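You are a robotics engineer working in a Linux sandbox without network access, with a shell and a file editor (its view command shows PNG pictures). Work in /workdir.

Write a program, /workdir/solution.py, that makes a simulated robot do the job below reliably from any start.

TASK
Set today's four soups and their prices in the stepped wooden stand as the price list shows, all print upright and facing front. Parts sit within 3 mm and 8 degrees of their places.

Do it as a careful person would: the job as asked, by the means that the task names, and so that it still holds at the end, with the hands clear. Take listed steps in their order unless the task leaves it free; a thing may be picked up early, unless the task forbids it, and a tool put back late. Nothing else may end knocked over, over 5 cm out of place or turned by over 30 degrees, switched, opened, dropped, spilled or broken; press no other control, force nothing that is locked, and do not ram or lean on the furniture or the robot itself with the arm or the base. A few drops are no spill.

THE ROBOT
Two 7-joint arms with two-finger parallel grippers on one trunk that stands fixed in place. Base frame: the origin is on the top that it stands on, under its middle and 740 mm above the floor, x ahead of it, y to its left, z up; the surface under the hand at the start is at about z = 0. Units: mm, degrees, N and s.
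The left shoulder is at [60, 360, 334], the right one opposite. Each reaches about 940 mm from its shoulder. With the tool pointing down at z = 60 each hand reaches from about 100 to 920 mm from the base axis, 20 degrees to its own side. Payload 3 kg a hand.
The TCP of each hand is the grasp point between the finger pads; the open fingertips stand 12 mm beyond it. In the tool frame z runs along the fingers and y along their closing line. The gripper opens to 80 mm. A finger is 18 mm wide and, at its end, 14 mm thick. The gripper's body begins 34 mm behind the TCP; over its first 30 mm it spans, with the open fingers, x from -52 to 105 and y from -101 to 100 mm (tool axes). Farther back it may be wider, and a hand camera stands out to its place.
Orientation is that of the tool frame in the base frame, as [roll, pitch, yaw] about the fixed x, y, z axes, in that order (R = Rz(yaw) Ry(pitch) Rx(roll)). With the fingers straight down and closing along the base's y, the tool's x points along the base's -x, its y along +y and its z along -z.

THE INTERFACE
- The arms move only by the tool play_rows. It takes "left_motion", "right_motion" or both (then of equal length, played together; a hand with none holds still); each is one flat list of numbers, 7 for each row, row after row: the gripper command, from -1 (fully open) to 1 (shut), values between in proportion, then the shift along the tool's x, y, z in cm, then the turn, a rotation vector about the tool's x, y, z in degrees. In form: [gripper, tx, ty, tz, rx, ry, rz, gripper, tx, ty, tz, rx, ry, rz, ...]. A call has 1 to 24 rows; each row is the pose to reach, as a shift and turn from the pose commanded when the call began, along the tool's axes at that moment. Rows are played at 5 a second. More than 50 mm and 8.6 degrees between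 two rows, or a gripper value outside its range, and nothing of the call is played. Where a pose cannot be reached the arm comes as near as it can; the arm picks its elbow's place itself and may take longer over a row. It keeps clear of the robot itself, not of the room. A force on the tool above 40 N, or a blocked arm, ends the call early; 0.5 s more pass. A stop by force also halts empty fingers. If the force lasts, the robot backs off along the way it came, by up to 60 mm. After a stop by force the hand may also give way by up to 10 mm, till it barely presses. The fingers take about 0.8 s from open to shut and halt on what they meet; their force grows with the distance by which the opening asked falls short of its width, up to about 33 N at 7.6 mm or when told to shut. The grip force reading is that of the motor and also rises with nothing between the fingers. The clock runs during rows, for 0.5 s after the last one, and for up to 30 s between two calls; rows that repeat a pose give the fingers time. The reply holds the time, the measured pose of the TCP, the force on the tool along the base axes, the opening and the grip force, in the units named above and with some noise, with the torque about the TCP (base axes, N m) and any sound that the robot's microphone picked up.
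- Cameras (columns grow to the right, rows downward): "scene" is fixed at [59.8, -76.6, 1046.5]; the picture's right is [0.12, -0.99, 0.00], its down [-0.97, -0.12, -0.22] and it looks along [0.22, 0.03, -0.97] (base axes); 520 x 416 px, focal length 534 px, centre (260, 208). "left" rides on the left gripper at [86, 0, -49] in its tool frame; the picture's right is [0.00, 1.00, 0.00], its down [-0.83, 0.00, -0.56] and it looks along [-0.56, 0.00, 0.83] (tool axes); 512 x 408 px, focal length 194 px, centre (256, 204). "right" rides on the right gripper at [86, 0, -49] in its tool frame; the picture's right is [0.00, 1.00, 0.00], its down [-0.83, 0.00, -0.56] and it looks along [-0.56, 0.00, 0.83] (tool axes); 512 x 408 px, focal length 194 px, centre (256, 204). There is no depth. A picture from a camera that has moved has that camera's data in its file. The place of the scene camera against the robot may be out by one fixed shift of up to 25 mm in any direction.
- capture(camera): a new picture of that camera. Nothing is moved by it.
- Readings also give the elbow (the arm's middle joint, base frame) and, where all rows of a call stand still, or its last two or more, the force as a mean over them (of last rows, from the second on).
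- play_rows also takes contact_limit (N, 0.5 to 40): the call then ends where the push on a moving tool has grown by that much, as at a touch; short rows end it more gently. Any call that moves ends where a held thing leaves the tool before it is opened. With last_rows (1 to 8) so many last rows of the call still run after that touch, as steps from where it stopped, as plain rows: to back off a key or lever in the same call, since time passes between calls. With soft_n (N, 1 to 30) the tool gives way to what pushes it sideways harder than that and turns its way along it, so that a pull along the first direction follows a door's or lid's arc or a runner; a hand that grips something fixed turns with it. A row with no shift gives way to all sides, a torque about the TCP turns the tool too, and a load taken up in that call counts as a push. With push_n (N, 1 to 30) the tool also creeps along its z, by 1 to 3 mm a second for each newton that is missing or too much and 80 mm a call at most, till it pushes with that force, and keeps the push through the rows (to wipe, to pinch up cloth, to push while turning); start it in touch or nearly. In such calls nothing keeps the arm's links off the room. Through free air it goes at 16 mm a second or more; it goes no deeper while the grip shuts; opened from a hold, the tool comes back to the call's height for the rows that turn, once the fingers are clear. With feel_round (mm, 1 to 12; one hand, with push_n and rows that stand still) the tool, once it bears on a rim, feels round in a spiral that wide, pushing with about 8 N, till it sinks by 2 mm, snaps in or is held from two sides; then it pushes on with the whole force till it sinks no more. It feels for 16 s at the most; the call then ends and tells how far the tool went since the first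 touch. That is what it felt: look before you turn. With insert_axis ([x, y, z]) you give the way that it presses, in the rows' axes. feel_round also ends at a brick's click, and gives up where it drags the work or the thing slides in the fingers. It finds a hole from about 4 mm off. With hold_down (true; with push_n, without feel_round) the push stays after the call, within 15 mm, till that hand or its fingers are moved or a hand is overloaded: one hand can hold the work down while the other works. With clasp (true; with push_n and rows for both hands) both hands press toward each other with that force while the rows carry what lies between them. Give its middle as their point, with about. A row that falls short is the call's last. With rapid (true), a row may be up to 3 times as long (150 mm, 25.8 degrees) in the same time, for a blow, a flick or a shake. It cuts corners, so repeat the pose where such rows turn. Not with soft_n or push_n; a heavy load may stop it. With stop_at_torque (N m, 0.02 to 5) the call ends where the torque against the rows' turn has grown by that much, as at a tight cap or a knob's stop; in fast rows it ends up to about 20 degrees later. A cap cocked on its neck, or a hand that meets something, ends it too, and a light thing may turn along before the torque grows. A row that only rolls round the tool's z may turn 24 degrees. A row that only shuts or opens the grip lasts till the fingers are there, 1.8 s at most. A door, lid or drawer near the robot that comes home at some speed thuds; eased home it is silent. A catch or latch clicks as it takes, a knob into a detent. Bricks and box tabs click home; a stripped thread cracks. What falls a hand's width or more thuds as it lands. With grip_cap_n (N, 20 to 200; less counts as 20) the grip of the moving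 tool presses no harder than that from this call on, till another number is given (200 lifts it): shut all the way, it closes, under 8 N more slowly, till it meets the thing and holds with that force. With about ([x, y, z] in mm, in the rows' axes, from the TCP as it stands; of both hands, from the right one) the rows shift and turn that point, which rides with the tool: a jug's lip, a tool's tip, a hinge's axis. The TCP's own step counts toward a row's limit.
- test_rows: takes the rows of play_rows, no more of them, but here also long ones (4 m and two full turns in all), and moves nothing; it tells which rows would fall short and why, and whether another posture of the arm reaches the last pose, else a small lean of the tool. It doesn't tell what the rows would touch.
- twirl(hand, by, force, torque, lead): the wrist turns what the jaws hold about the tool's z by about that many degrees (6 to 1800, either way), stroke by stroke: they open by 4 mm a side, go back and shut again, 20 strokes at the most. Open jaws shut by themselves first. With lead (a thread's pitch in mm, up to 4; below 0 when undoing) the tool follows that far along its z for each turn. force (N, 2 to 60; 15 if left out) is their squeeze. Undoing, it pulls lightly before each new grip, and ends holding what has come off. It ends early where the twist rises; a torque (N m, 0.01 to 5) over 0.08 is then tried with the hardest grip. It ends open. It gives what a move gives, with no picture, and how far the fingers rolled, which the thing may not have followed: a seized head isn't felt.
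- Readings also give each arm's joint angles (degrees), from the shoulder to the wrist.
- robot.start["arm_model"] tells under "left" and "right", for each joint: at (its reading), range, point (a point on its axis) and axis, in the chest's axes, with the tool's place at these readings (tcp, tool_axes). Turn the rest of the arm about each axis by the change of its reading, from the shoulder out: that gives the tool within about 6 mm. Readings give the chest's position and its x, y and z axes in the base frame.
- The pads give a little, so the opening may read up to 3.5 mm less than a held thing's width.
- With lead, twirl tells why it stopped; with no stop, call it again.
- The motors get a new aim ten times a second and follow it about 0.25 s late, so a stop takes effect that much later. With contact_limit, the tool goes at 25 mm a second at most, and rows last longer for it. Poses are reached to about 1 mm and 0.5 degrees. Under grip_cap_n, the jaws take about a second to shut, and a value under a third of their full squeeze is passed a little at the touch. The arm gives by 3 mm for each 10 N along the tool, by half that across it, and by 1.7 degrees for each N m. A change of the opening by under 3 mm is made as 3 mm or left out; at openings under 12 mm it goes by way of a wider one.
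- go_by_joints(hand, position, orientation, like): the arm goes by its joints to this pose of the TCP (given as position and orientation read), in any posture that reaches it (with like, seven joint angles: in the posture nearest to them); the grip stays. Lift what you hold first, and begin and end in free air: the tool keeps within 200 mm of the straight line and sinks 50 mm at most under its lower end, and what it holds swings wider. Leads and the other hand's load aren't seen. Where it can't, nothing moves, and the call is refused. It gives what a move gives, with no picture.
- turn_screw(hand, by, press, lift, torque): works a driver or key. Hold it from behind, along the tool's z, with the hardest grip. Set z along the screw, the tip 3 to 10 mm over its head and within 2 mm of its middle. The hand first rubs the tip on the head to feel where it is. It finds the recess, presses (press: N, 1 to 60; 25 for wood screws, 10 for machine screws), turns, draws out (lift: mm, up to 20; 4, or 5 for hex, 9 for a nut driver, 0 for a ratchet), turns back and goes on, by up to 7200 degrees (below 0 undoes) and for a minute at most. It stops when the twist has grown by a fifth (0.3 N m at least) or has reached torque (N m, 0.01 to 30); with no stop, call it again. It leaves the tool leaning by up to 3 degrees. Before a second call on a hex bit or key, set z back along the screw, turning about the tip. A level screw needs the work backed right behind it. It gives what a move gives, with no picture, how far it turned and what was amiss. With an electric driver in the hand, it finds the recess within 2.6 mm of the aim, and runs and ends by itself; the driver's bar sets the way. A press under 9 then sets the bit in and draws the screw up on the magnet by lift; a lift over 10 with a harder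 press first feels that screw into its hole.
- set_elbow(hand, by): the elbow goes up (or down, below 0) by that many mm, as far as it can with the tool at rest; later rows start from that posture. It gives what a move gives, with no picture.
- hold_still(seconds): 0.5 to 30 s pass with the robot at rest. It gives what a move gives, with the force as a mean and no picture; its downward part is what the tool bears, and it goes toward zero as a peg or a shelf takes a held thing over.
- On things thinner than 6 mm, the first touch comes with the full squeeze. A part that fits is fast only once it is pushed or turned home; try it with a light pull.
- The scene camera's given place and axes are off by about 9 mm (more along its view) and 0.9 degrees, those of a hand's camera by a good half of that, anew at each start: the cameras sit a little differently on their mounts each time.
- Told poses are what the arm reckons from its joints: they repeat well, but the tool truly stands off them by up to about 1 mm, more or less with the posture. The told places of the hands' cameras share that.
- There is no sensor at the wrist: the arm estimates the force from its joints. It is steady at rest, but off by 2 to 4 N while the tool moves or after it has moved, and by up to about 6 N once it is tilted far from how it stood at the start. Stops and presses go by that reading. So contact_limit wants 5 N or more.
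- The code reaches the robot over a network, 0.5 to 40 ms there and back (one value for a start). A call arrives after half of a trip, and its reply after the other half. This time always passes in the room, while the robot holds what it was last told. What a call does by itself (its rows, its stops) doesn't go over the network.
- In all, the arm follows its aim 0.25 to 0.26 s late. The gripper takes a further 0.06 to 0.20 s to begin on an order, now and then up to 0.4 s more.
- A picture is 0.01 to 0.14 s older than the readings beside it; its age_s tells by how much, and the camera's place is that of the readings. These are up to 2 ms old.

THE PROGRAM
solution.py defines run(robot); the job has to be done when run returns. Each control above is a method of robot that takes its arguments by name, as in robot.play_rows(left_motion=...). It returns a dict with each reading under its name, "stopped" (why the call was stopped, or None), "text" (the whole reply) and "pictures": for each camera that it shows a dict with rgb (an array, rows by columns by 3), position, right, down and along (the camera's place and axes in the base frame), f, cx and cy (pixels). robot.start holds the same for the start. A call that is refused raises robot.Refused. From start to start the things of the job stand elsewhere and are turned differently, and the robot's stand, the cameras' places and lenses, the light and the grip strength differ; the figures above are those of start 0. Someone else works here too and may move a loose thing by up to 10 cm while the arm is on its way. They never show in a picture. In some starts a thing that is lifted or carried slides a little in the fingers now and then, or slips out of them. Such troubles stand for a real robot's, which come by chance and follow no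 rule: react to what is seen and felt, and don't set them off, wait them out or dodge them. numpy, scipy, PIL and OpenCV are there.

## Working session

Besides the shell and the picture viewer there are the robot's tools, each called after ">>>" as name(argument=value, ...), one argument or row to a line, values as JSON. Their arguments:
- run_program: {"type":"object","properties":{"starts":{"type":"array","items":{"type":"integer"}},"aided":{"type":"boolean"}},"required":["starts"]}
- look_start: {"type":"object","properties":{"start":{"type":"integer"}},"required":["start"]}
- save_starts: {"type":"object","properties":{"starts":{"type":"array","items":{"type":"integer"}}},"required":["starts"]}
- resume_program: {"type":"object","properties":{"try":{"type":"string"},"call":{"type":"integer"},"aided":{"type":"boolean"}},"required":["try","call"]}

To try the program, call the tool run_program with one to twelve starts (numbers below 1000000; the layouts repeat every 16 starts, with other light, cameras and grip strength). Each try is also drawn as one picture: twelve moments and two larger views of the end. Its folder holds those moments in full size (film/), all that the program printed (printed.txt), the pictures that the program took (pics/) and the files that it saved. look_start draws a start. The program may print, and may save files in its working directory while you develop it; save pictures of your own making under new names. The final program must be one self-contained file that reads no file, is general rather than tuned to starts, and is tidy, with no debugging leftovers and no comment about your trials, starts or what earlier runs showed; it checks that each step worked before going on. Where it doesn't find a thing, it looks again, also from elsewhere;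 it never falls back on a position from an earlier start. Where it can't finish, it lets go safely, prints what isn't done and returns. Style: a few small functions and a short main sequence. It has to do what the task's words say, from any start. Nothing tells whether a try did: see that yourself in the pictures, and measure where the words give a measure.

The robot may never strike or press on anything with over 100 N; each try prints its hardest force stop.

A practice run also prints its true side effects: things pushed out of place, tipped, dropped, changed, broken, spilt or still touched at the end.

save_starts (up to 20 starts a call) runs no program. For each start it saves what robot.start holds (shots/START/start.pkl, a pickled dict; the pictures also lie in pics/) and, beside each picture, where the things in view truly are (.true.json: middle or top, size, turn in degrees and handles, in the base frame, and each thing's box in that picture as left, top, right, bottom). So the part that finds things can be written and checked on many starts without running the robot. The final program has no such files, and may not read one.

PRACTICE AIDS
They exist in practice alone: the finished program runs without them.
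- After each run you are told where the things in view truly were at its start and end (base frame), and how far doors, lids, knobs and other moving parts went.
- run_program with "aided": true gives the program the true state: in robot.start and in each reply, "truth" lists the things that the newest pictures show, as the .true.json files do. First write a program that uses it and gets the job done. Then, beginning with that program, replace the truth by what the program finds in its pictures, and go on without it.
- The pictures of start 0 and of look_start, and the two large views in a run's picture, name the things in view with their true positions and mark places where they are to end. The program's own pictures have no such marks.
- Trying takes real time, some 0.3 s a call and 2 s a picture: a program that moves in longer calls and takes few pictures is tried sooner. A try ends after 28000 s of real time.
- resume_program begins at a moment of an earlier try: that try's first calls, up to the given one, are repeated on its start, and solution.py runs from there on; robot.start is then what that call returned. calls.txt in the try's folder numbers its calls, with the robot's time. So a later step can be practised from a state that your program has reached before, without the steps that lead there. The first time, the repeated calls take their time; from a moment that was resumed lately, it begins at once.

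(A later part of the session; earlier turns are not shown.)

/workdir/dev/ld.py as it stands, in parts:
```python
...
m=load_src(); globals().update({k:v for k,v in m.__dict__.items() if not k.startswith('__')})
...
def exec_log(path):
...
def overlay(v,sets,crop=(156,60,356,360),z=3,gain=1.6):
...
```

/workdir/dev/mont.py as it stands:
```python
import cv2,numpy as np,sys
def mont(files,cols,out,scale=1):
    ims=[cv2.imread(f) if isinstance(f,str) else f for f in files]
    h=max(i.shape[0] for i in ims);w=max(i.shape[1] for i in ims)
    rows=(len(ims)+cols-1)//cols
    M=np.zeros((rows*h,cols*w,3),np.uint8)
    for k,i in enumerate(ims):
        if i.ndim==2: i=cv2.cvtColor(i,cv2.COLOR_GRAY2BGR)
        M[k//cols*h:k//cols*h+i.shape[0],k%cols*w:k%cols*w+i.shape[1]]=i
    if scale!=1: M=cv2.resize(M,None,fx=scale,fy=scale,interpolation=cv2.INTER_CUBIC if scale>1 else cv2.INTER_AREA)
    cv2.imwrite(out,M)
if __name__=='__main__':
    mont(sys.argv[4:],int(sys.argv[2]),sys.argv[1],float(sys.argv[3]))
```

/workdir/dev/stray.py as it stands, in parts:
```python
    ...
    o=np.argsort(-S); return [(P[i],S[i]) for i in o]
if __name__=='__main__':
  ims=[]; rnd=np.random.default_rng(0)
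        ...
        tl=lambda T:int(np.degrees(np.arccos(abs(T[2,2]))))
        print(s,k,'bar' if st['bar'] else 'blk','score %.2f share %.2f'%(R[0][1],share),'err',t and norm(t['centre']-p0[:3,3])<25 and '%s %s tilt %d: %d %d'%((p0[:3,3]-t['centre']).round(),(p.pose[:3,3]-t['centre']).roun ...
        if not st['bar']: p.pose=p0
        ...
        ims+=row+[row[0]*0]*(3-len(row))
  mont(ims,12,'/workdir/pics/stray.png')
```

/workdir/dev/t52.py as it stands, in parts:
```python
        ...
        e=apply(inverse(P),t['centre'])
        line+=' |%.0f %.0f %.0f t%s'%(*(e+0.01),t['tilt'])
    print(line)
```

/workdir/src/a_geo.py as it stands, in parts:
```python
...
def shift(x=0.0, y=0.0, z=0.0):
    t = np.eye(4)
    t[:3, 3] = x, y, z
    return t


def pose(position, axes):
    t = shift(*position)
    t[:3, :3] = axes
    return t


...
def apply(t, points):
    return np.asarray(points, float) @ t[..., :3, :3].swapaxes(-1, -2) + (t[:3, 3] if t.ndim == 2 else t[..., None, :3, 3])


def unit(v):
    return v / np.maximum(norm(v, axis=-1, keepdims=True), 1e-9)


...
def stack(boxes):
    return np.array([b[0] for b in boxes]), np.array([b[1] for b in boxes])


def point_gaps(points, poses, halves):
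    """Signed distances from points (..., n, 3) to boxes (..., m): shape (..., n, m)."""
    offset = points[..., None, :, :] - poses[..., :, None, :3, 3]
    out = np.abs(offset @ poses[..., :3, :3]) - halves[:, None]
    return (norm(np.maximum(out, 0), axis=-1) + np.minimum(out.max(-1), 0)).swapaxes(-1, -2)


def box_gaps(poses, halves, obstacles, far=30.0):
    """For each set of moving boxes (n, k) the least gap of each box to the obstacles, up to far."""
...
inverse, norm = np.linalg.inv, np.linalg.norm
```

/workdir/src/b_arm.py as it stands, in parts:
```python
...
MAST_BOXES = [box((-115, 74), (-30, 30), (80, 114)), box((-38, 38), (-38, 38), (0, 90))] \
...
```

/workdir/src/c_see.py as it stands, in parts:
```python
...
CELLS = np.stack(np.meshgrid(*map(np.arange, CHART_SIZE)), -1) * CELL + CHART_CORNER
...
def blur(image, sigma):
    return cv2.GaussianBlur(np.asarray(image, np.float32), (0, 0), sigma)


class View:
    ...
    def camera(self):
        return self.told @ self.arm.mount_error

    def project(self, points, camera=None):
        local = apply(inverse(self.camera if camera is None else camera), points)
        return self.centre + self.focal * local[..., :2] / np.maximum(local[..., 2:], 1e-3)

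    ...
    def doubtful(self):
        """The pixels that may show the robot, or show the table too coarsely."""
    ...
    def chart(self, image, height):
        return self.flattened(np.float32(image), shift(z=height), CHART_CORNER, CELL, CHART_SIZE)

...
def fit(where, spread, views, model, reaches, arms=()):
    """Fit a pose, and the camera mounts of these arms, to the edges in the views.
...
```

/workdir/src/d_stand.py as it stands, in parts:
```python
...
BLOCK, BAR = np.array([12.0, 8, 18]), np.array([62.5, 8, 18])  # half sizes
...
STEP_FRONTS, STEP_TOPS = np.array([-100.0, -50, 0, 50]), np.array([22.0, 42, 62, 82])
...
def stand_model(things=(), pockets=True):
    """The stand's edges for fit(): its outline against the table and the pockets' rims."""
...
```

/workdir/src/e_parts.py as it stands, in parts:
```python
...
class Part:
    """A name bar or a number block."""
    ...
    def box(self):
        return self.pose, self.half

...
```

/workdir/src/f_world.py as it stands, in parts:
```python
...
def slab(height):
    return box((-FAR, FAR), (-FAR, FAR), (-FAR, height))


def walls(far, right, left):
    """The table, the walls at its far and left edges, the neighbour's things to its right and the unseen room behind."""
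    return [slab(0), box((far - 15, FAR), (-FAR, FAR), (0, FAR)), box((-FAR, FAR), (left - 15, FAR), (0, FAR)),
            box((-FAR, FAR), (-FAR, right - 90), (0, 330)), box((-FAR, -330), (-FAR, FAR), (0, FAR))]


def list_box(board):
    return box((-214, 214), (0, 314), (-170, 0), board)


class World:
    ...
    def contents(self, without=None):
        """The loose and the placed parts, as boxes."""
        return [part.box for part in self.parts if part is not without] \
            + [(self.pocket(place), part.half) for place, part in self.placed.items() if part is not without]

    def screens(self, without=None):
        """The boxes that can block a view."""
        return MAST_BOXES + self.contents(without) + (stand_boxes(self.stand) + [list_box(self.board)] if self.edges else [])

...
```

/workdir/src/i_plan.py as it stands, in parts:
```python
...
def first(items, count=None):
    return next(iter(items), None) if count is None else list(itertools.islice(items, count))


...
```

View /workdir/start0/pics/000_scene.png

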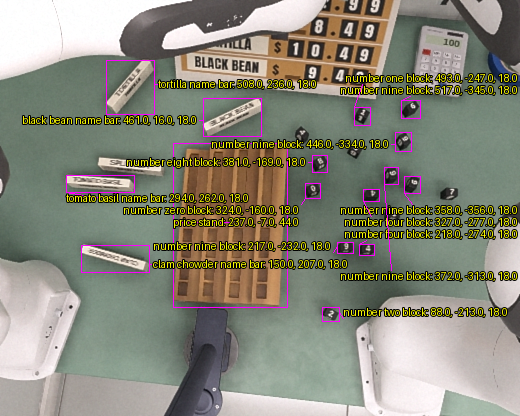

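```bash
cd /workdir; ls runs/023_start4 | head; cut -c1-170 runs/023_start4/notes.txt | head -60; head -30 runs/023_start4/calls.txt | cut -c1-200
```

```text
calls.txt
film
film.png
log.pkl
notes.txt
pics
printed.txt
solution.py
 431  46 survey parts 21 matched 18 of 18 clutter 38 unread 0 lying cpu 107
 431  46 == (0, 2) right [145.1, -529.5] 256.94 1.0
 457  47 take 0.84 [0.1, -0.1, -0.7] [-63.0, -22.0, -10.0, 171.0, 6.0, 65.0, 13.0]
 465  48 gripped 1.0 [-0.0, -0.6, -2.9, 1.1, 0.0, 0.0] [-0.1, -0.5, 0.6, 0.1, 0.1, 0.3]
 474  49 held 0.93 [-0.0, 2.2, 2.8, 2.7, 0.0, 0.0]
 474  49 !!NoWay a part has slid too far in the fingers [404.0, -16.0, 153.0] [234.0, 360.0, 975.0] ['run', 'fill_stand', 'advance', 'insert', 'carry']
 480  50 held 0.96 [-0.0, -2.4, -2.6, -2.7, 0.0, 0.0]
 481  51 held 0.92 [-0.0, -0.3, -0.5, 0.1, 0.0, 0.0]
 487  51 set [-0.2, -0.0, 0.6]
 493  52 stands 0.98 [-0.1, 0.4, -0.0, -0.0, -0.0, -0.4]
 493  52 == (0, 2) right [179.9, -559.6] 228.89 1.0
 498  53 take 0.84 [0.1, -0.2, -0.1] [-61.0, -23.0, -5.0, 171.0, 10.0, 55.0, 17.0]
 506  54 gripped 1.0 [-0.0, -0.8, -2.3, 0.7, 0.0, 0.0] [0.3, 1.1, 0.0, 0.1, -0.0, 0.0]
 515  55 held 1.0 [-0.0, 0.2, -0.2, -0.3, 0.0, 0.0]
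 515  55 aim 0.86 [0.4, -0.1, 0.0]
 522  56 held 0.94 [-0.0, 4.2, 3.4, 3.8, 0.0, 0.0]
 522  56 !!NoWay a part has slid in the fingers [405.0, -14.0, 55.0] [234.0, 360.0, 975.0] ['run', 'run', 'fill_stand', 'advance', 'insert']
 528  57 held 0.79 [-0.0, -4.4, -2.7, -4.3, 0.0, 0.0]
 531  58 held 0.76 [-0.0, -0.1, -0.7, 0.4, 0.0, 0.0]
 537  58 set [-0.5, -0.3, -0.5]
 541  59 stands 0.84 [-0.2, -0.4, -0.0, 0.0, 0.0, -0.0]
 541  59 == (0, 2) right [179.8, -560.4] 228.02 1.0
 551  60 take 0.98 [0.3, 0.6, -0.4] [-62.0, -23.0, -3.0, 170.0, 10.0, 55.0, -163.0]
 559  61 gripped 0.96 [-0.1, 1.1, 0.1, 0.3, 0.0, -0.0] [-0.3, 0.2, -0.3, 0.1, -0.2, 0.3]
 568  62 held 0.7 [0.0, -5.0, -0.5, -3.9, 0.0, 0.0]
 571  63 held 1.0 [0.0, 5.1, 1.1, 3.7, 0.0, 0.0]
 572  64 held 0.64 [0.0, -4.9, -0.2, -2.9, 0.0, 0.0]
 572  64 !!NoWay a part has slid too far in the fingers [405.0, -15.0, 152.0] [234.0, 360.0, 975.0] ['run', 'fill_stand', 'advance', 'insert', 'carry']
 579  65 held 0.92 [-0.1, 4.4, 0.4, 3.7, 0.0, -0.0]
 582  66 held 0.83 [0.0, 0.1, -0.2, -0.4, -0.0, 0.0]
 588  66 set [0.1, -0.2, 0.1]
 593  67 stands 1.0 [0.5, 0.7, -0.0, -0.0, 0.0, 0.2]
 593  67 == (0, 2) right [180.5, -559.3] 228.87 1.0
 597  68 take 1.0 [-0.1, 0.1, -0.3] [-25.0, -32.0, -48.0, 171.0, -17.0, 55.0, -143.0]
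 605  69 gripped 1.0 [-0.0, 1.5, 0.2, 0.4, -0.0, -0.0] [0.3, 0.9, -0.0, -0.1, 0.1, 0.1]
 615  70 held 0.79 [0.0, -4.0, -0.5, -2.6, 0.0, 0.0]
 618  71 held 1.0 [-0.0, 4.1, 0.7, 3.0, -0.0, -0.0]
 620  72 held 0.75 [-0.0, -4.4, -0.3, -2.6, -0.0, -0.0]
 620  72 !!NoWay a part has slid too far in the fingers [404.0, -15.0, 153.0] [234.0, 360.0, 975.0] ['run', 'fill_stand', 'advance', 'insert', 'carry']
 626  73 held 0.88 [0.0, 4.0, 0.6, 3.0, -0.0, 0.0]
 630  74 held 0.96 [-0.0, 0.4, -0.2, -0.6, -0.0, -0.0]
 636  74 set [0.3, 0.3, -0.1]
 640  75 stands 1.0 [-0.0, 0.6, -0.0, 0.0, -0.0, 0.1]
 640  75 == (0, 2) right [179.9, -559.4] 229.04 1.0
 645  76 take 1.0 [0.0, 0.1, -0.0] [-24.0, -33.0, -51.0, 171.0, -19.0, 56.0, -142.0]
 653  77 gripped 0.92 [0.0, 1.1, -0.0, 0.2, -0.0, 0.0] [0.7, 0.4, 0.0, -0.0, 0.2, -0.0]
 663  78 held 0.75 [-0.0, -3.0, -0.2, -2.5, 0.0, -0.0]
 665  79 held 0.92 [-0.0, 3.3, 0.6, 2.0, 0.0, -0.0]
 667  80 held 0.7 [0.0, -5.1, -0.5, -3.2, 0.0, -0.0]
 667  80 !!NoWay a part has slid too far in the fingers [405.0, -15.0, 153.0] [234.0, 360.0, 975.0] ['run', 'fill_stand', 'advance', 'insert', 'carry']
 673  81 held 0.88 [-0.0, 4.9, 0.7, 4.0, 0.0, -0.0]
 676  82 held 0.88 [-0.0, 0.3, -0.1, -0.4, 0.0, -0.0]
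 682  82 set [0.1, -0.5, -0.3]
 686  83 stands 0.86 [0.8, -0.8, -0.0, -0.0, 0.0, -0.0]
 686  83 == (0, 2) right [180.8, -560.8] 226.86 1.0
 691  84 take 0.86 [-0.1, 0.0, 0.1] [-60.0, -23.0, -6.0, 170.0, 9.0, 55.0, -163.0]
 699  85 gripped 1.0 [-0.0, 1.9, 0.3, 0.9, 0.0, -0.0] [0.2, -0.1, 0.2, -0.1, 0.2, 0.1]
 707  86 held 0.82 [-0.0, -3.5, -0.4, -2.3, 0.0, -0.0]
 709  87 held 1.0 [-0.1, 3.5, 0.3, 3.5, 0.0, -0.0]
 712  88 held 0.85 [-0.0, -2.7, 0.2, -1.1, 0.0, -0.0]
1 3.0 s play_rows
2 5.3 s go_by_joints
3 7.0 s go_by_joints
4 8.0 s hold_still
5 8.0 s capture
6 12.5 s go_by_joints
7 13.5 s hold_still
8 13.5 s capture
9 18.3 s go_by_joints
10 19.3 s go_by_joints
11 20.3 s hold_still
12 20.3 s capture
13 22.2 s go_by_joints
14 24.1 s go_by_joints
15 27.1 s go_by_joints
16 28.1 s hold_still
17 28.1 s capture
18 31.6 s go_by_joints
19 33.9 s go_by_joints
20 36.0 s go_by_joints
21 37.0 s hold_still
22 37.0 s capture
23 40.5 s go_by_joints
24 41.5 s hold_still
25 41.5 s capture
26 44.0 s go_by_joints
27 45.0 s hold_still
28 45.0 s capture
29 47.1 s go_by_joints
30 48.1 s hold_still
```

```bash
cd /workdir; cat runs/025_start*/notes.txt | grep '!!' | sed 's/^ *[0-9]* *[0-9]* //' | sed 's/\[.*//' | sed 's/[0-9.]\+/N/g' | cut -c1-230 | sort | uniq -c | sort -rn | head -20; for s in 0 1 2 3 6 8 9 10 12 14; do echo $s $(grep -c refused runs/025_start$s/notes.txt) $(grep -c 'slipped' runs/025_start$s/notes.txt) $(grep -c gripped runs/025_start$s/notes.txt); done; grep -h refused runs/025_start[1,2]*/notes.txt | cut -c1-330 | sed 's/go_by_joints was refused//' | head -12
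```

```text
    101 !!NoWay go_by_joints was refused: it found no way there; nothing moved 
     99 !!NoWay the left arm cannot go down here 
     27 !!Trouble a part did not stay where it was set down 
     18 !!NoWay no free way for the left arm 
     13 !!Trouble a part slipped out of the fingers 
     12 !!NoWay no free way for the right arm 
      9 !!Trouble the fingers did not close on the part 
      8 !!Trouble the stand was not seen clearly 
      8 !!Trouble the price list could not be read 
      3 !!Trouble the hand met something on its way down 
      3 !!NoWay the right arm cannot go down here 
      2 !!Trouble the stand has been moved 
      1 !!Trouble a part is no longer where it was 
0 17 1 3
1 10 1 22
2 12 1 14
3 4 5 17
6 0 3 21
8 22 0 10
9 8 0 2
10 20 0 11
12 4 1 8
14 4 1 7
 298  35 !!NoWay : it found no way there; nothing moved [474.0, -313.0, 587.0] [233.0, 359.0, 974.0] ['look', 'travel', 'hop', 'hop', 'call']
 316  37 !!NoWay : it found no way there; nothing moved [-16.0, -166.0, 248.0] [233.0, 359.0, 974.0] ['travel', 'rest', 'travel', 'hop', 'call']
 330  37 !!NoWay : it found no way there; nothing moved [232.0, -360.0, 975.0] [593.0, -41.0, 718.0] ['look', 'travel', 'hop', 'hop', 'call']
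 332  37 !!NoWay : it found no way there; nothing moved [232.0, -360.0, 975.0] [430.0, -75.0, 640.0] ['read_parts', 'look', 'travel', 'hop', 'call']
 335  37 !!NoWay : it found no way there; nothing moved [232.0, -360.0, 975.0] [356.0, -465.0, 156.0] ['read_parts', 'look', 'travel', 'hop', 'call']
 339  37 !!NoWay : it found no way there; nothing moved [232.0, -360.0, 975.0] [342.0, -37.0, 550.0] ['read_parts', 'look', 'travel', 'hop', 'call']
 821  85 !!NoWay : it found no way there; nothing moved [233.0, -360.0, 975.0] [252.0, -129.0, 507.0] ['read_parts', 'look', 'travel', 'hop', 'call']
 823  85 !!NoWay : it found no way there; nothing moved [233.0, -360.0, 975.0] [328.0, -125.0, 359.0] ['read_parts', 'look', 'travel', 'hop', 'call']
 824  85 !!NoWay : it found no way there; nothing moved [233.0, -360.0, 975.0] [334.0, -148.0, 407.0] ['read_parts', 'look', 'travel', 'hop', 'call']
 825  85 !!NoWay : it found no way there; nothing moved [233.0, -360.0, 975.0] [364.0, -95.0, 330.0] ['read_parts', 'look', 'travel', 'hop', 'call']
 270  32 !!NoWay : it found no way there; nothing moved [233.0, -360.0, 975.0] [552.0, 34.0, 650.0] ['look', 'travel', 'hop', 'hop', 'call']
 272  32 !!NoWay : it found no way there; nothing moved [234.0, -360.0, 975.0] [318.0, -239.0, 329.0] ['read_parts', 'look', 'travel', 'hop', 'call']
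```

```bash
cd /workdir; cat dev/t37.py dev/t60.py dev/t62.py | cut -c1-260
```

```text
# offline sequencing with ideal handling
from ld import *
rig,get=worlds()
ops=[]
def take(rig,mv):
    mv.arm.load=mv.grasp; rig.world.parts.remove(mv.grasp.part); ops.append('%s%d'%(mv.arm.name[0],mv.cost))
def set_down(rig,arm,put):
    p=arm.load.part; arm.load=None; ops[-1]+='>R%s%s'%(p.pose[:2,3].round().astype(int),put.where[:2,3].round().astype(int)); p.pose=put.where; rig.world.parts.append(p); p.reachable=False; p.handled=True
def insert(rig,arm,put,place):
    rig.world.placed[place]=arm.load.part; arm.load=None; ops[-1]+='>%d%d'%place
def read_parts(rig,parts):
    for p in parts: p.sharp[:]=1
m.take,m.set_down,m.insert,m.read_parts=take,set_down,insert,read_parts; m.note=lambda *a:None; m.likeness=lambda a,b:1
for s in map(int,sys.argv[1:]):
    w=get(s); w.parts=[p for p in w.parts if p.pose[0,3]<640]; rnd=np.random.default_rng(s); t0=time.time(); ops.clear()
    w.clutter=[(shift(*c[0][:2,3],26),np.r_[c[1][:2],26]) for c in w.clutter if c[0][0,3]>540]
    need=[p for p in w.parts if not (abs(xyy(p.pose)[3]+90)<6 and min(norm(p.pose[:2,3]-x) for x in((291,-320),(346,-430),(291,-220),(346,-330),(346,-380),(291,-270)))<5) and not (p.bar and abs(p.pose[0,3]-335)<3)]
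    rnd.shuffle(need); M={}
    for place in sorted(w.wanted):
        c=[p for p in need if p.bar==(place[1]==0)]
        if c: need.remove(c[0]); M[place]=c[0]
    m.match=lambda w:{k:v for k,v in M.items() if k not in w.placed}
    import signal; signal.signal(signal.SIGALRM,lambda *a:(__import__("traceback").print_stack(limit=9),(_ for _ in ()).throw(Trouble("timeout")))); signal.alarm(200)
    try: m.fill_stand(rig)
    except Trouble as e: ops.append('FAIL '+str(e))
    print(s,'%.0fs'%(time.time()-t0),len(w.placed),' '.join(ops),flush=True)
from ld import *
s=sys.argv[1]; n0,n=int(sys.argv[2]),int(sys.argv[3])
d,rig,w,view=exec_log(f'/workdir/runs/025_start{s}')
for a in rig.arms: print(a.name, between(np.eye(4),a.mount_error)); a.mount_error=np.eye(4)
V=[view(i) for i in range(n0,n)]
print([ (a.name,a.red_gain) for a in rig.arms])
tr=[t for sh in d['shots'][n0:n] for t in sh['truth'] if 'stand' in t['name']]
print([(t.get('middle') or t.get('centre'), t.get('turn') or t.get('yaw')) for t in tr][::3])
st=d['shots'][n-1]['stand']; print('rough',xyy(st))
for pockets, reaches in ((False, [12, 8, 5, 3]), (True, [2, 2, 2])):
    st, share = fit(st, [20, 20, 0, 0, 0, 5], V, stand_model(pockets=pockets), reaches, rig.arms); print(xyy(st),share)
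for a in rig.arms: print(a.name, between(np.eye(4),a.mount_error))
ims=[]
for v in V[-8:]:
    sets=[(apply(st,e[:,0]),c) for (im,e,l),c in zip(stand_model()(v,st),[(0,0,255),(255,0,0)])]
    print(v.arm.name, fit(st,[3,3,0,0,0,1],[v],stand_model(),[3,2])[1])
    ims.append(overlay(v,sets,(0,0,512,408),1,1.0))
cv2.imwrite('/workdir/pics/t60.png',mont(ims,3))
from ld import *
d,rig,w,view=exec_log(f'/workdir/runs/025_start9')
print(xyy(d['board']),d['board'][:3,3])
print([t for sh in d['shots'][:10] for t in sh['truth'] if 'list' in t['name']][:1])
ims=[]
for n0,n in ((13,29),(29,45)):
    V=[view(i) for i in range(n0,n)]
    b0=find_list(V); print(b0[:3,3],xyy(b0))
    for v in V[-3:]:
        board, share = fit(b0, [20, 15, 20, 2, 5, 3], [v], list_model, [12, 8, 5, 3, 2, 2]); print(between(d['board'],board),share)
        ims.append(overlay(v,[(apply(b,e[:,0]),c) for b,c in ((b0,(255,0,0)),(board,(0,0,255))) for e in (LINE_EDGES,HEADING_EDGES)],(0,0,512,408),1,1.0))
mont(ims,3,'/workdir/pics/t62.png')
```

```bash
cd /workdir; cp -r src old/src_ctx6; cat > dev/stray2.py <<'EOF'
from ld import *
itertools,ndimage,Rotation=m.itertools,m.ndimage,m.Rotation
def crossings(eye, rays, boxes):
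    poses, halves = stack(boxes)
    begin, along = (eye - poses[:, None, :3, 3]) @ poses[:, :3, :3], rays @ poses[:, :3, :3] + 1e-9
    a, b = (-halves[:, None] - begin) / along, (halves[:, None] - begin) / along
    enter, leave = np.minimum(a, b).max(2), np.maximum(a, b).min(2)
    return np.where((enter < leave) & (enter > 0), enter, np.inf).min(0)
def depths(view, boxes):
    pixels = np.stack(np.meshgrid(*[np.arange(0.5, size, 2) for size in view.size]), -1)
    rays = np.dstack([(pixels - view.centre) / view.focal, np.ones(pixels.shape[:2])]) @ view.camera[:3, :3].T
    return np.array([crossings(view.camera[:3, 3], row, boxes) for row in rays]).repeat(2, 0).repeat(2, 1)
def clue(view, bar, things, solids):
    ground = np.clip(np.maximum(2 * view.table - 0.8, -1.25 * view.green - 0.75), 0, 1)
    neutral = np.clip(2 - 2*np.abs(view.green), 0, 1)
    colour = np.clip(5 * (view.shade - 0.5 if bar else 0.62 - view.shade), 0, 1) * neutral
    usable = ~view.doubtful() & np.isinf(depths(view, [(where, half + 1.5) for where, half in things]))
    return view, np.float32(usable * (colour * (1 - ground) - ground)), depths(view, solids), usable
def suspects(clues):
    heights = np.arange(8, 140, 8)
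    votes = np.array([blur(sum(view.chart(np.maximum(ev, 0), z) for view, ev, _, _ in clues) / (0.5+sum(view.chart(us, z) for view, _, _, us in clues)), 2.5) for z in heights])
    while True:
        layer, *cell = np.unravel_index(votes.argmax(), votes.shape)
        yield np.r_[CELLS[tuple(cell)], heights[layer]], votes.max()
        votes[:, norm(CELLS - CELLS[tuple(cell)], axis=2) < 50] = 0
def skin(part):
    points, normals = [], []
    for face, size in zip(part.faces, part.sizes):
        counts = np.ceil(size[:2] / (3.2 if part.bar else 2.2))
        grid = np.array(list(itertools.product(*[((np.arange(n) + 0.5) * 2 / n - 1) * s for n, s in zip(counts, size)], [0])))
        points.append(apply(face, grid)); normals += [face[:3, 2] * size[0] * size[1] / len(grid)] * len(grid)
    normals=np.array(normals)
    return np.concatenate(points), normals / norm(normals,axis=1).sum()*4
def support(poses, points, normals, clues):
    total = 0
    for view, evidence, depth, _ in clues:
        local = inverse(view.camera) @ poses
        spots = apply(local, points)
        facing = np.maximum(-(unit(local[:, None, :3, 3]) @ local[:, :3, :3] @ normals.T)[:, 0], 0)
        column, row = np.int32(np.clip(view.centre + 0.5 + view.focal * spots[..., :2] / spots[..., 2:], 0, view.size - 1)).T
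        total += (facing * evidence[row, column].T * (spots[..., 2] < depth[row, column].T + 2)).sum(1)
    return total / len(clues)
def twists(v):
    t=np.tile(np.eye(4),(len(v),1,1)); t[:,:3,3]=v[:,:3]; t[:,:3,:3]=Rotation.from_rotvec(v[:,3:],degrees=True).as_matrix(); return t
def search(part, spot, clues, solids, rnd):
    half=part.half; points,normals=skin(part); solids=stack(solids)
    near=point_gaps(spot[None],*solids)[0]<2*norm(half)+10; solids=solids[0][near],solids[1][near]
    def score(poses):
        return support(poses,points,normals,clues)+0.04*np.minimum(box_gaps(poses[:,None],half[None],solids,0.)[:,0]+0.7,0)-0.002*(poses[:,2,3]-spot[2])
    P=shift(*spot)@twists(rnd.normal(size=(1500,6))*(5,5,9,150,150,150))@twists(rnd.uniform(-1,1,size=(1500,6))*(half[0]*.8,0,0,0,0,0)); S=score(P)
    for keep,s in zip(np.geomspace(150,8,25).astype(int),np.geomspace(1,0.1,25)):
        o=np.argsort(-S)[:keep]; P,S=P[o],S[o]; n=900//keep
        Q=P[:,None]@twists(rnd.normal(size=(keep*n,6))*s*np.r_[2+half/6,18,[min(18,450/half[0])]*2]).reshape(keep,n,4,4); T=score(Q.reshape(-1,4,4)).reshape(keep,n)
        b=T.argmax(1); up=T.max(1)>S; P[up]=Q[np.arange(keep),b][up]; S=np.maximum(S,T.max(1))
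    P=P[S.argmax()]
    return P,support(P[None],points,normals,clues)[0],support(P[None],points,normals,[(v,np.maximum(-e,0),d,u) for v,e,d,u in clues])[0]
if __name__=='__main__':
  ims=[]; rnd=np.random.default_rng(0); ev=[]
  for s in map(int,sys.argv[1:]):
    d,rig,w,view=exec_log(f'/workdir/runs/025_start{s}'); strays=[]
    for k,st in enumerate(d['states']):
        if 'drop' not in st: continue
        t0=time.process_time()
        V=[view(i) for i in range(st['first'],st['n'])]
        w.stand=fit(st['stand'],[3,3,0,0,0,1],V,stand_model(),[3,2])[0]; w.placed={p:Part(BLOCK if p[1] else BAR,None) for p in st['placed']}
        w.parts=[Part(BAR if p[0] else BLOCK,p[1]) for p in st['parts']]+strays
        solids=[slab(0)]+w.screens(); things=w.contents()+[list_box(w.board)]+w.clutter+walls(*w.edges)[1:]+rig.arms[0].foot_boxes+rig.arms[1].foot_boxes
        C=[clue(v,st['bar'],things,solids) for v in V]; t1=time.process_time()
        S=first(suspects(C),2); half=BAR if st['bar'] else BLOCK; p=Part(half,None)
        p.pose,sup,neg=search(p,S[0][0],C,solids,rnd); t2=time.process_time()
        tr=[t for v in V for t in v.s['truth'] if ('bar' in t['name'])==st['bar'] and 'stand' not in t['name']]
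        t=min(tr,key=lambda t:norm(t['centre']-p.pose[:3,3])) if tr else None
        tl=lambda T:int(np.degrees(np.arccos(abs(T[2,2]))))
        print(s,k,'bar' if st['bar'] else 'blk','votes %.2f %.2f sup %.2f neg %.2f'%(S[0][1],S[1][1],sup,neg),p.pose[:3,3].round(),'err',t and norm(t['centre']-p.pose[:3,3])<25 and '%s tilt %d: %d'%((p.pose[:3,3]-t['centre']).round(),min(t['tilt'],180-t['tilt']),tl(p.pose)),'%.0f %.0f'%(t1-t0,t2-t1))
        strays.append(p); row=[]
        for v,e,_,_ in C[:2]:
            u=v.project(p.pose[:3,3]).astype(int); r=60 if st['bar'] else 30; u=np.clip(u,r,v.size-r)
            row.append(overlay(v,[(apply(T,np.concatenate(p.edges)[::2,0]),c) for T,c in((p.pose,(0,0,255)),)],(u[0]-r,u[1]-r,u[0]+r,u[1]+r),60/r))
            row.append(cv2.cvtColor(cv2.resize(np.uint8(127+127*e[u[1]-r:u[1]+r,u[0]-r:u[0]+r]),(120,120)),cv2.COLOR_GRAY2BGR))
        ims+=row
  mont(ims,12,'/workdir/pics/stray.png')
EOF
cd dev; timeout 560 python stray2.py 1 2 3 6 10 2>&1 | cut -c1-170 | tail -40
```

```text
1 5 blk votes 0.61 0.32 sup 0.50 neg 0.10 [ 414. -143.   77.] err [-2.  0.  1.] tilt 46: 73 3 1
1 6 bar votes 0.85 0.84 sup 0.10 neg 0.00 [302.  25.  -0.] err False 3 2
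1 7 blk votes 0.55 0.26 sup 0.28 neg 0.05 [ 379. -166.   62.] err [-1. -1.  2.] tilt 0: 4 3 1
1 8 blk votes 0.79 0.24 sup 0.43 neg 0.01 [ 371. -142.   61.] err [ 2. -0.  1.] tilt 0: 5 3 1
1 9 blk votes 0.27 0.24 sup -0.04 neg 0.10 [ 377. -154.   94.] err False 3 2
1 10 blk votes 0.52 0.36 sup 0.54 neg 0.01 [ 376. -117.   78.] err [-2.  0.  8.] tilt 80: 77 3 1
2 5 blk votes 0.33 0.24 sup 0.27 neg 0.05 [ 332. -166.   56.] err False 3 1
2 6 bar votes 0.89 0.89 sup 1.33 neg 0.00 [345.  49.  62.] err [-2. -0.  2.] tilt 45: 56 3 2
2 7 blk votes 0.72 0.26 sup 0.47 neg 0.05 [325. -63.  55.] err [ 0. -0.  4.] tilt 69: 87 3 1
2 8 blk votes 0.59 0.38 sup 0.00 neg 0.00 [332. -89.  -0.] err False 3 1
2 9 blk votes 0.55 0.34 sup 0.26 neg 0.08 [366. -62.  80.] err [-0.  1.  0.] tilt 0: 3 3 1
2 10 blk votes 0.79 0.37 sup 0.56 neg 0.05 [ 373. -146.   74.] err [-1. -2.  3.] tilt 67: 89 3 1
3 3 bar votes 0.89 0.89 sup 1.27 neg 0.00 [214. 155.  11.] err [-0. -0.  3.] tilt 90: 89 3 2
3 4 blk votes 0.44 0.38 sup 0.16 neg 0.07 [312. 103.  63.] err [ 0. -1.  3.] tilt 0: 15 3 1
3 6 blk votes 0.41 0.40 sup 0.15 neg 0.08 [318.  45.  61.] err False 3 1
3 7 blk votes 0.60 0.42 sup 0.32 neg 0.10 [386. 174.  76.] err [ 0. -3.  6.] tilt 67: 86 3 1
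3 8 blk votes 0.76 0.48 sup 0.56 neg 0.07 [325. 169.  57.] err [ 1. -3.  7.] tilt 90: 62 3 1
6 3 bar votes 0.87 0.87 sup 0.66 neg 0.00 [318. 417.  19.] err None 3 2
6 5 blk votes 0.61 0.60 sup 0.34 neg 0.02 [301. 417.  21.] err None 3 1
6 6 blk votes 0.60 0.58 sup 0.26 neg 0.06 [341. 236.  82.] err None 3 1
6 7 blk votes 0.71 0.60 sup 0.45 neg 0.06 [366. 108.  76.] err None 3 1
6 8 bar votes 0.89 0.86 sup 0.17 neg 0.06 [449. 343.  21.] err None 3 2
10 5 bar votes 0.89 0.89 sup 1.31 neg 0.00 [435.  31.  57.] err [-2.  2.  3.] tilt 83: 68 3 2
10 6 blk votes 0.40 0.38 sup 0.19 neg 0.06 [442. 111.  71.] err False 3 1
10 7 blk votes 0.62 0.31 sup 0.47 neg 0.01 [350. 114.  80.] err [-1.  2.  0.] tilt 0: 4 3 1
10 10 blk votes 0.80 0.47 sup 0.72 neg 0.04 [408.  86.  52.] err [-2. -0. -2.] tilt 68: 86 2 1
10 11 blk votes 0.45 0.18 sup 0.30 neg 0.03 [359.  55.  81.] err False 2 1
10 12 bar votes 0.89 0.89 sup 1.20 neg 0.01 [426. -90.  60.] err [-0. -1.  4.] tilt 89: 76 2 2
```

View /workdir/pics/stray.png

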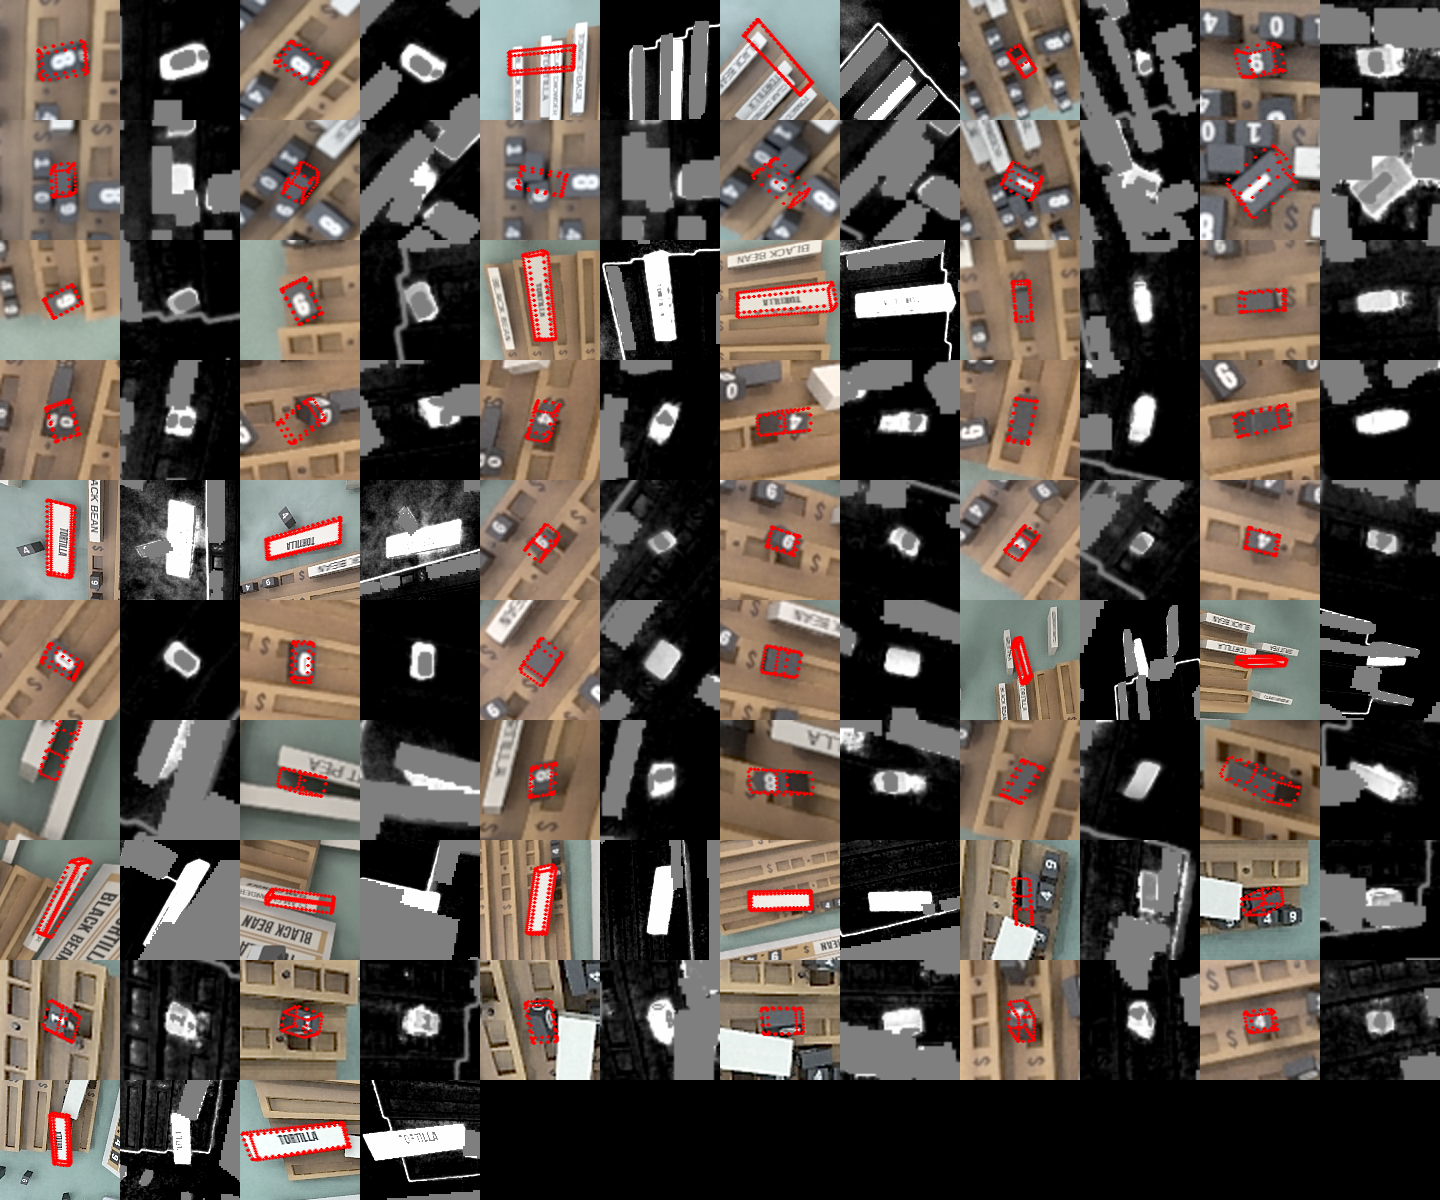

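```bash
cd /workdir/dev; python - <<'EOF'
s=open('stray2.py').read()
s=s.replace("""    colour = np.clip(5 * (view.shade - 0.5 if bar else 0.62 - view.shade), 0, 1) * neutral
""","""    colour = cv2.morphologyEx(np.float32(neutral*(1-ground)), cv2.MORPH_OPEN, np.ones((3,3)))
""").replace("(colour * (1 - ground) - ground)","(colour - ground)")
s=s.replace("solids=[slab(0)]+w.screens();","solids=[slab(0)]+MAST_BOXES+w.contents()+[list_box(w.board)]+[box((-151,151),(y+a,y+b),(0,z-c),w.stand) for y,z in zip(STEP_FRONTS,STEP_TOPS) for a,b,c in((0,8,0),(0,50,9),(26,50,0))];")
open('stray2.py','w').write(s)
EOF
timeout 560 python stray2.py 1 2 3 6 10 2>&1 | cut -c1-170 | tail -40
```

```text
1 5 blk votes 0.87 0.80 sup 0.83 neg 0.10 [ 416. -144.   74.] err [ 0. -1. -2.] tilt 46: 68 3 1
1 6 bar votes 0.86 0.85 sup 0.64 neg 0.03 [352. -38.  43.] err [  8.   2. -17.] tilt 0: 70 3 2
1 7 blk votes 0.79 0.67 sup 0.43 neg 0.04 [ 380. -166.   63.] err [-0. -1.  3.] tilt 0: 10 3 1
1 8 blk votes 0.81 0.80 sup 0.43 neg 0.00 [ 371. -142.   61.] err [ 2. -0.  1.] tilt 0: 6 3 1
1 9 blk votes 0.80 0.80 sup 0.05 neg 0.50 [ -95. -161.    8.] err False 3 1
1 10 blk votes 0.86 0.73 sup 0.90 neg 0.01 [ 375. -117.   75.] err [-3.  0.  5.] tilt 80: 59 3 1
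2 5 blk votes 0.88 0.86 sup 0.81 neg 0.05 [ 332. -167.   55.] err False 3 1
2 6 bar votes 0.89 0.89 sup 1.34 neg 0.00 [345.  49.  62.] err [-2. -0.  2.] tilt 45: 55 3 2
2 7 blk votes 0.86 0.80 sup 0.86 neg 0.03 [-106. -134.   13.] err False 3 1
2 8 blk votes 0.86 0.80 sup 0.79 neg 0.05 [328. -87.  56.] err [-2. 10.  1.] tilt 20: 63 3 1
2 9 blk votes 0.80 0.80 sup 0.31 neg 0.29 [-147. -232.   22.] err False 3 1
2 10 blk votes 0.82 0.80 sup 0.62 neg 0.05 [ 373. -145.   68.] err [-1. -1. -3.] tilt 67: 81 3 1
3 3 bar votes 0.89 0.89 sup 1.32 neg 0.00 [215. 155.  11.] err [ 1. -0.  3.] tilt 90: 87 3 2
3 4 blk votes 0.75 0.73 sup 0.34 neg 0.07 [311. 104.  62.] err [-1.  0.  2.] tilt 0: 13 3 1
3 6 blk votes 0.75 0.74 sup 0.12 neg 0.18 [-87. 231.  14.] err False 3 1
3 7 blk votes 0.87 0.74 sup 0.66 neg 0.07 [385. 175.  75.] err [-1. -2.  5.] tilt 67: 74 3 1
3 8 blk votes 0.87 0.75 sup 0.68 neg 0.02 [325. 171.  55.] err [ 1. -1.  5.] tilt 90: 44 3 1
6 3 bar votes 0.89 0.88 sup 0.76 neg 0.08 [314. 427.   9.] err None 3 2
6 5 blk votes 0.80 0.80 sup 0.24 neg 0.35 [-132.   65.   14.] err None 3 1
6 6 blk votes 0.81 0.80 sup 0.45 neg 0.06 [341. 237.  82.] err None 3 1
6 7 blk votes 0.81 0.80 sup 0.54 neg 0.06 [367. 108.  75.] err None 3 1
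6 8 bar votes 0.89 0.86 sup 0.18 neg 0.06 [449. 343.  21.] err None 3 2
10 5 bar votes 0.89 0.89 sup 1.31 neg 0.00 [436.  32.  55.] err [-1.  3.  1.] tilt 83: 67 3 3
10 6 blk votes 0.84 0.80 sup 0.68 neg 0.01 [445. 127.  36.] err [-18.   0.   5.] tilt 0: 86 3 2
10 7 blk votes 0.86 0.80 sup 0.64 neg 0.01 [350. 114.  81.] err [-1.  2.  1.] tilt 0: 4 3 1
10 10 blk votes 0.87 0.85 sup 0.88 neg 0.02 [410.  87.  51.] err [-0.  1. -3.] tilt 68: 78 3 1
10 11 blk votes 0.83 0.80 sup 0.52 neg 0.03 [359.  55.  81.] err False 3 1
10 12 bar votes 0.89 0.89 sup 1.27 neg 0.01 [426. -88.  59.] err [-0.  1.  3.] tilt 89: 73 3 2
```

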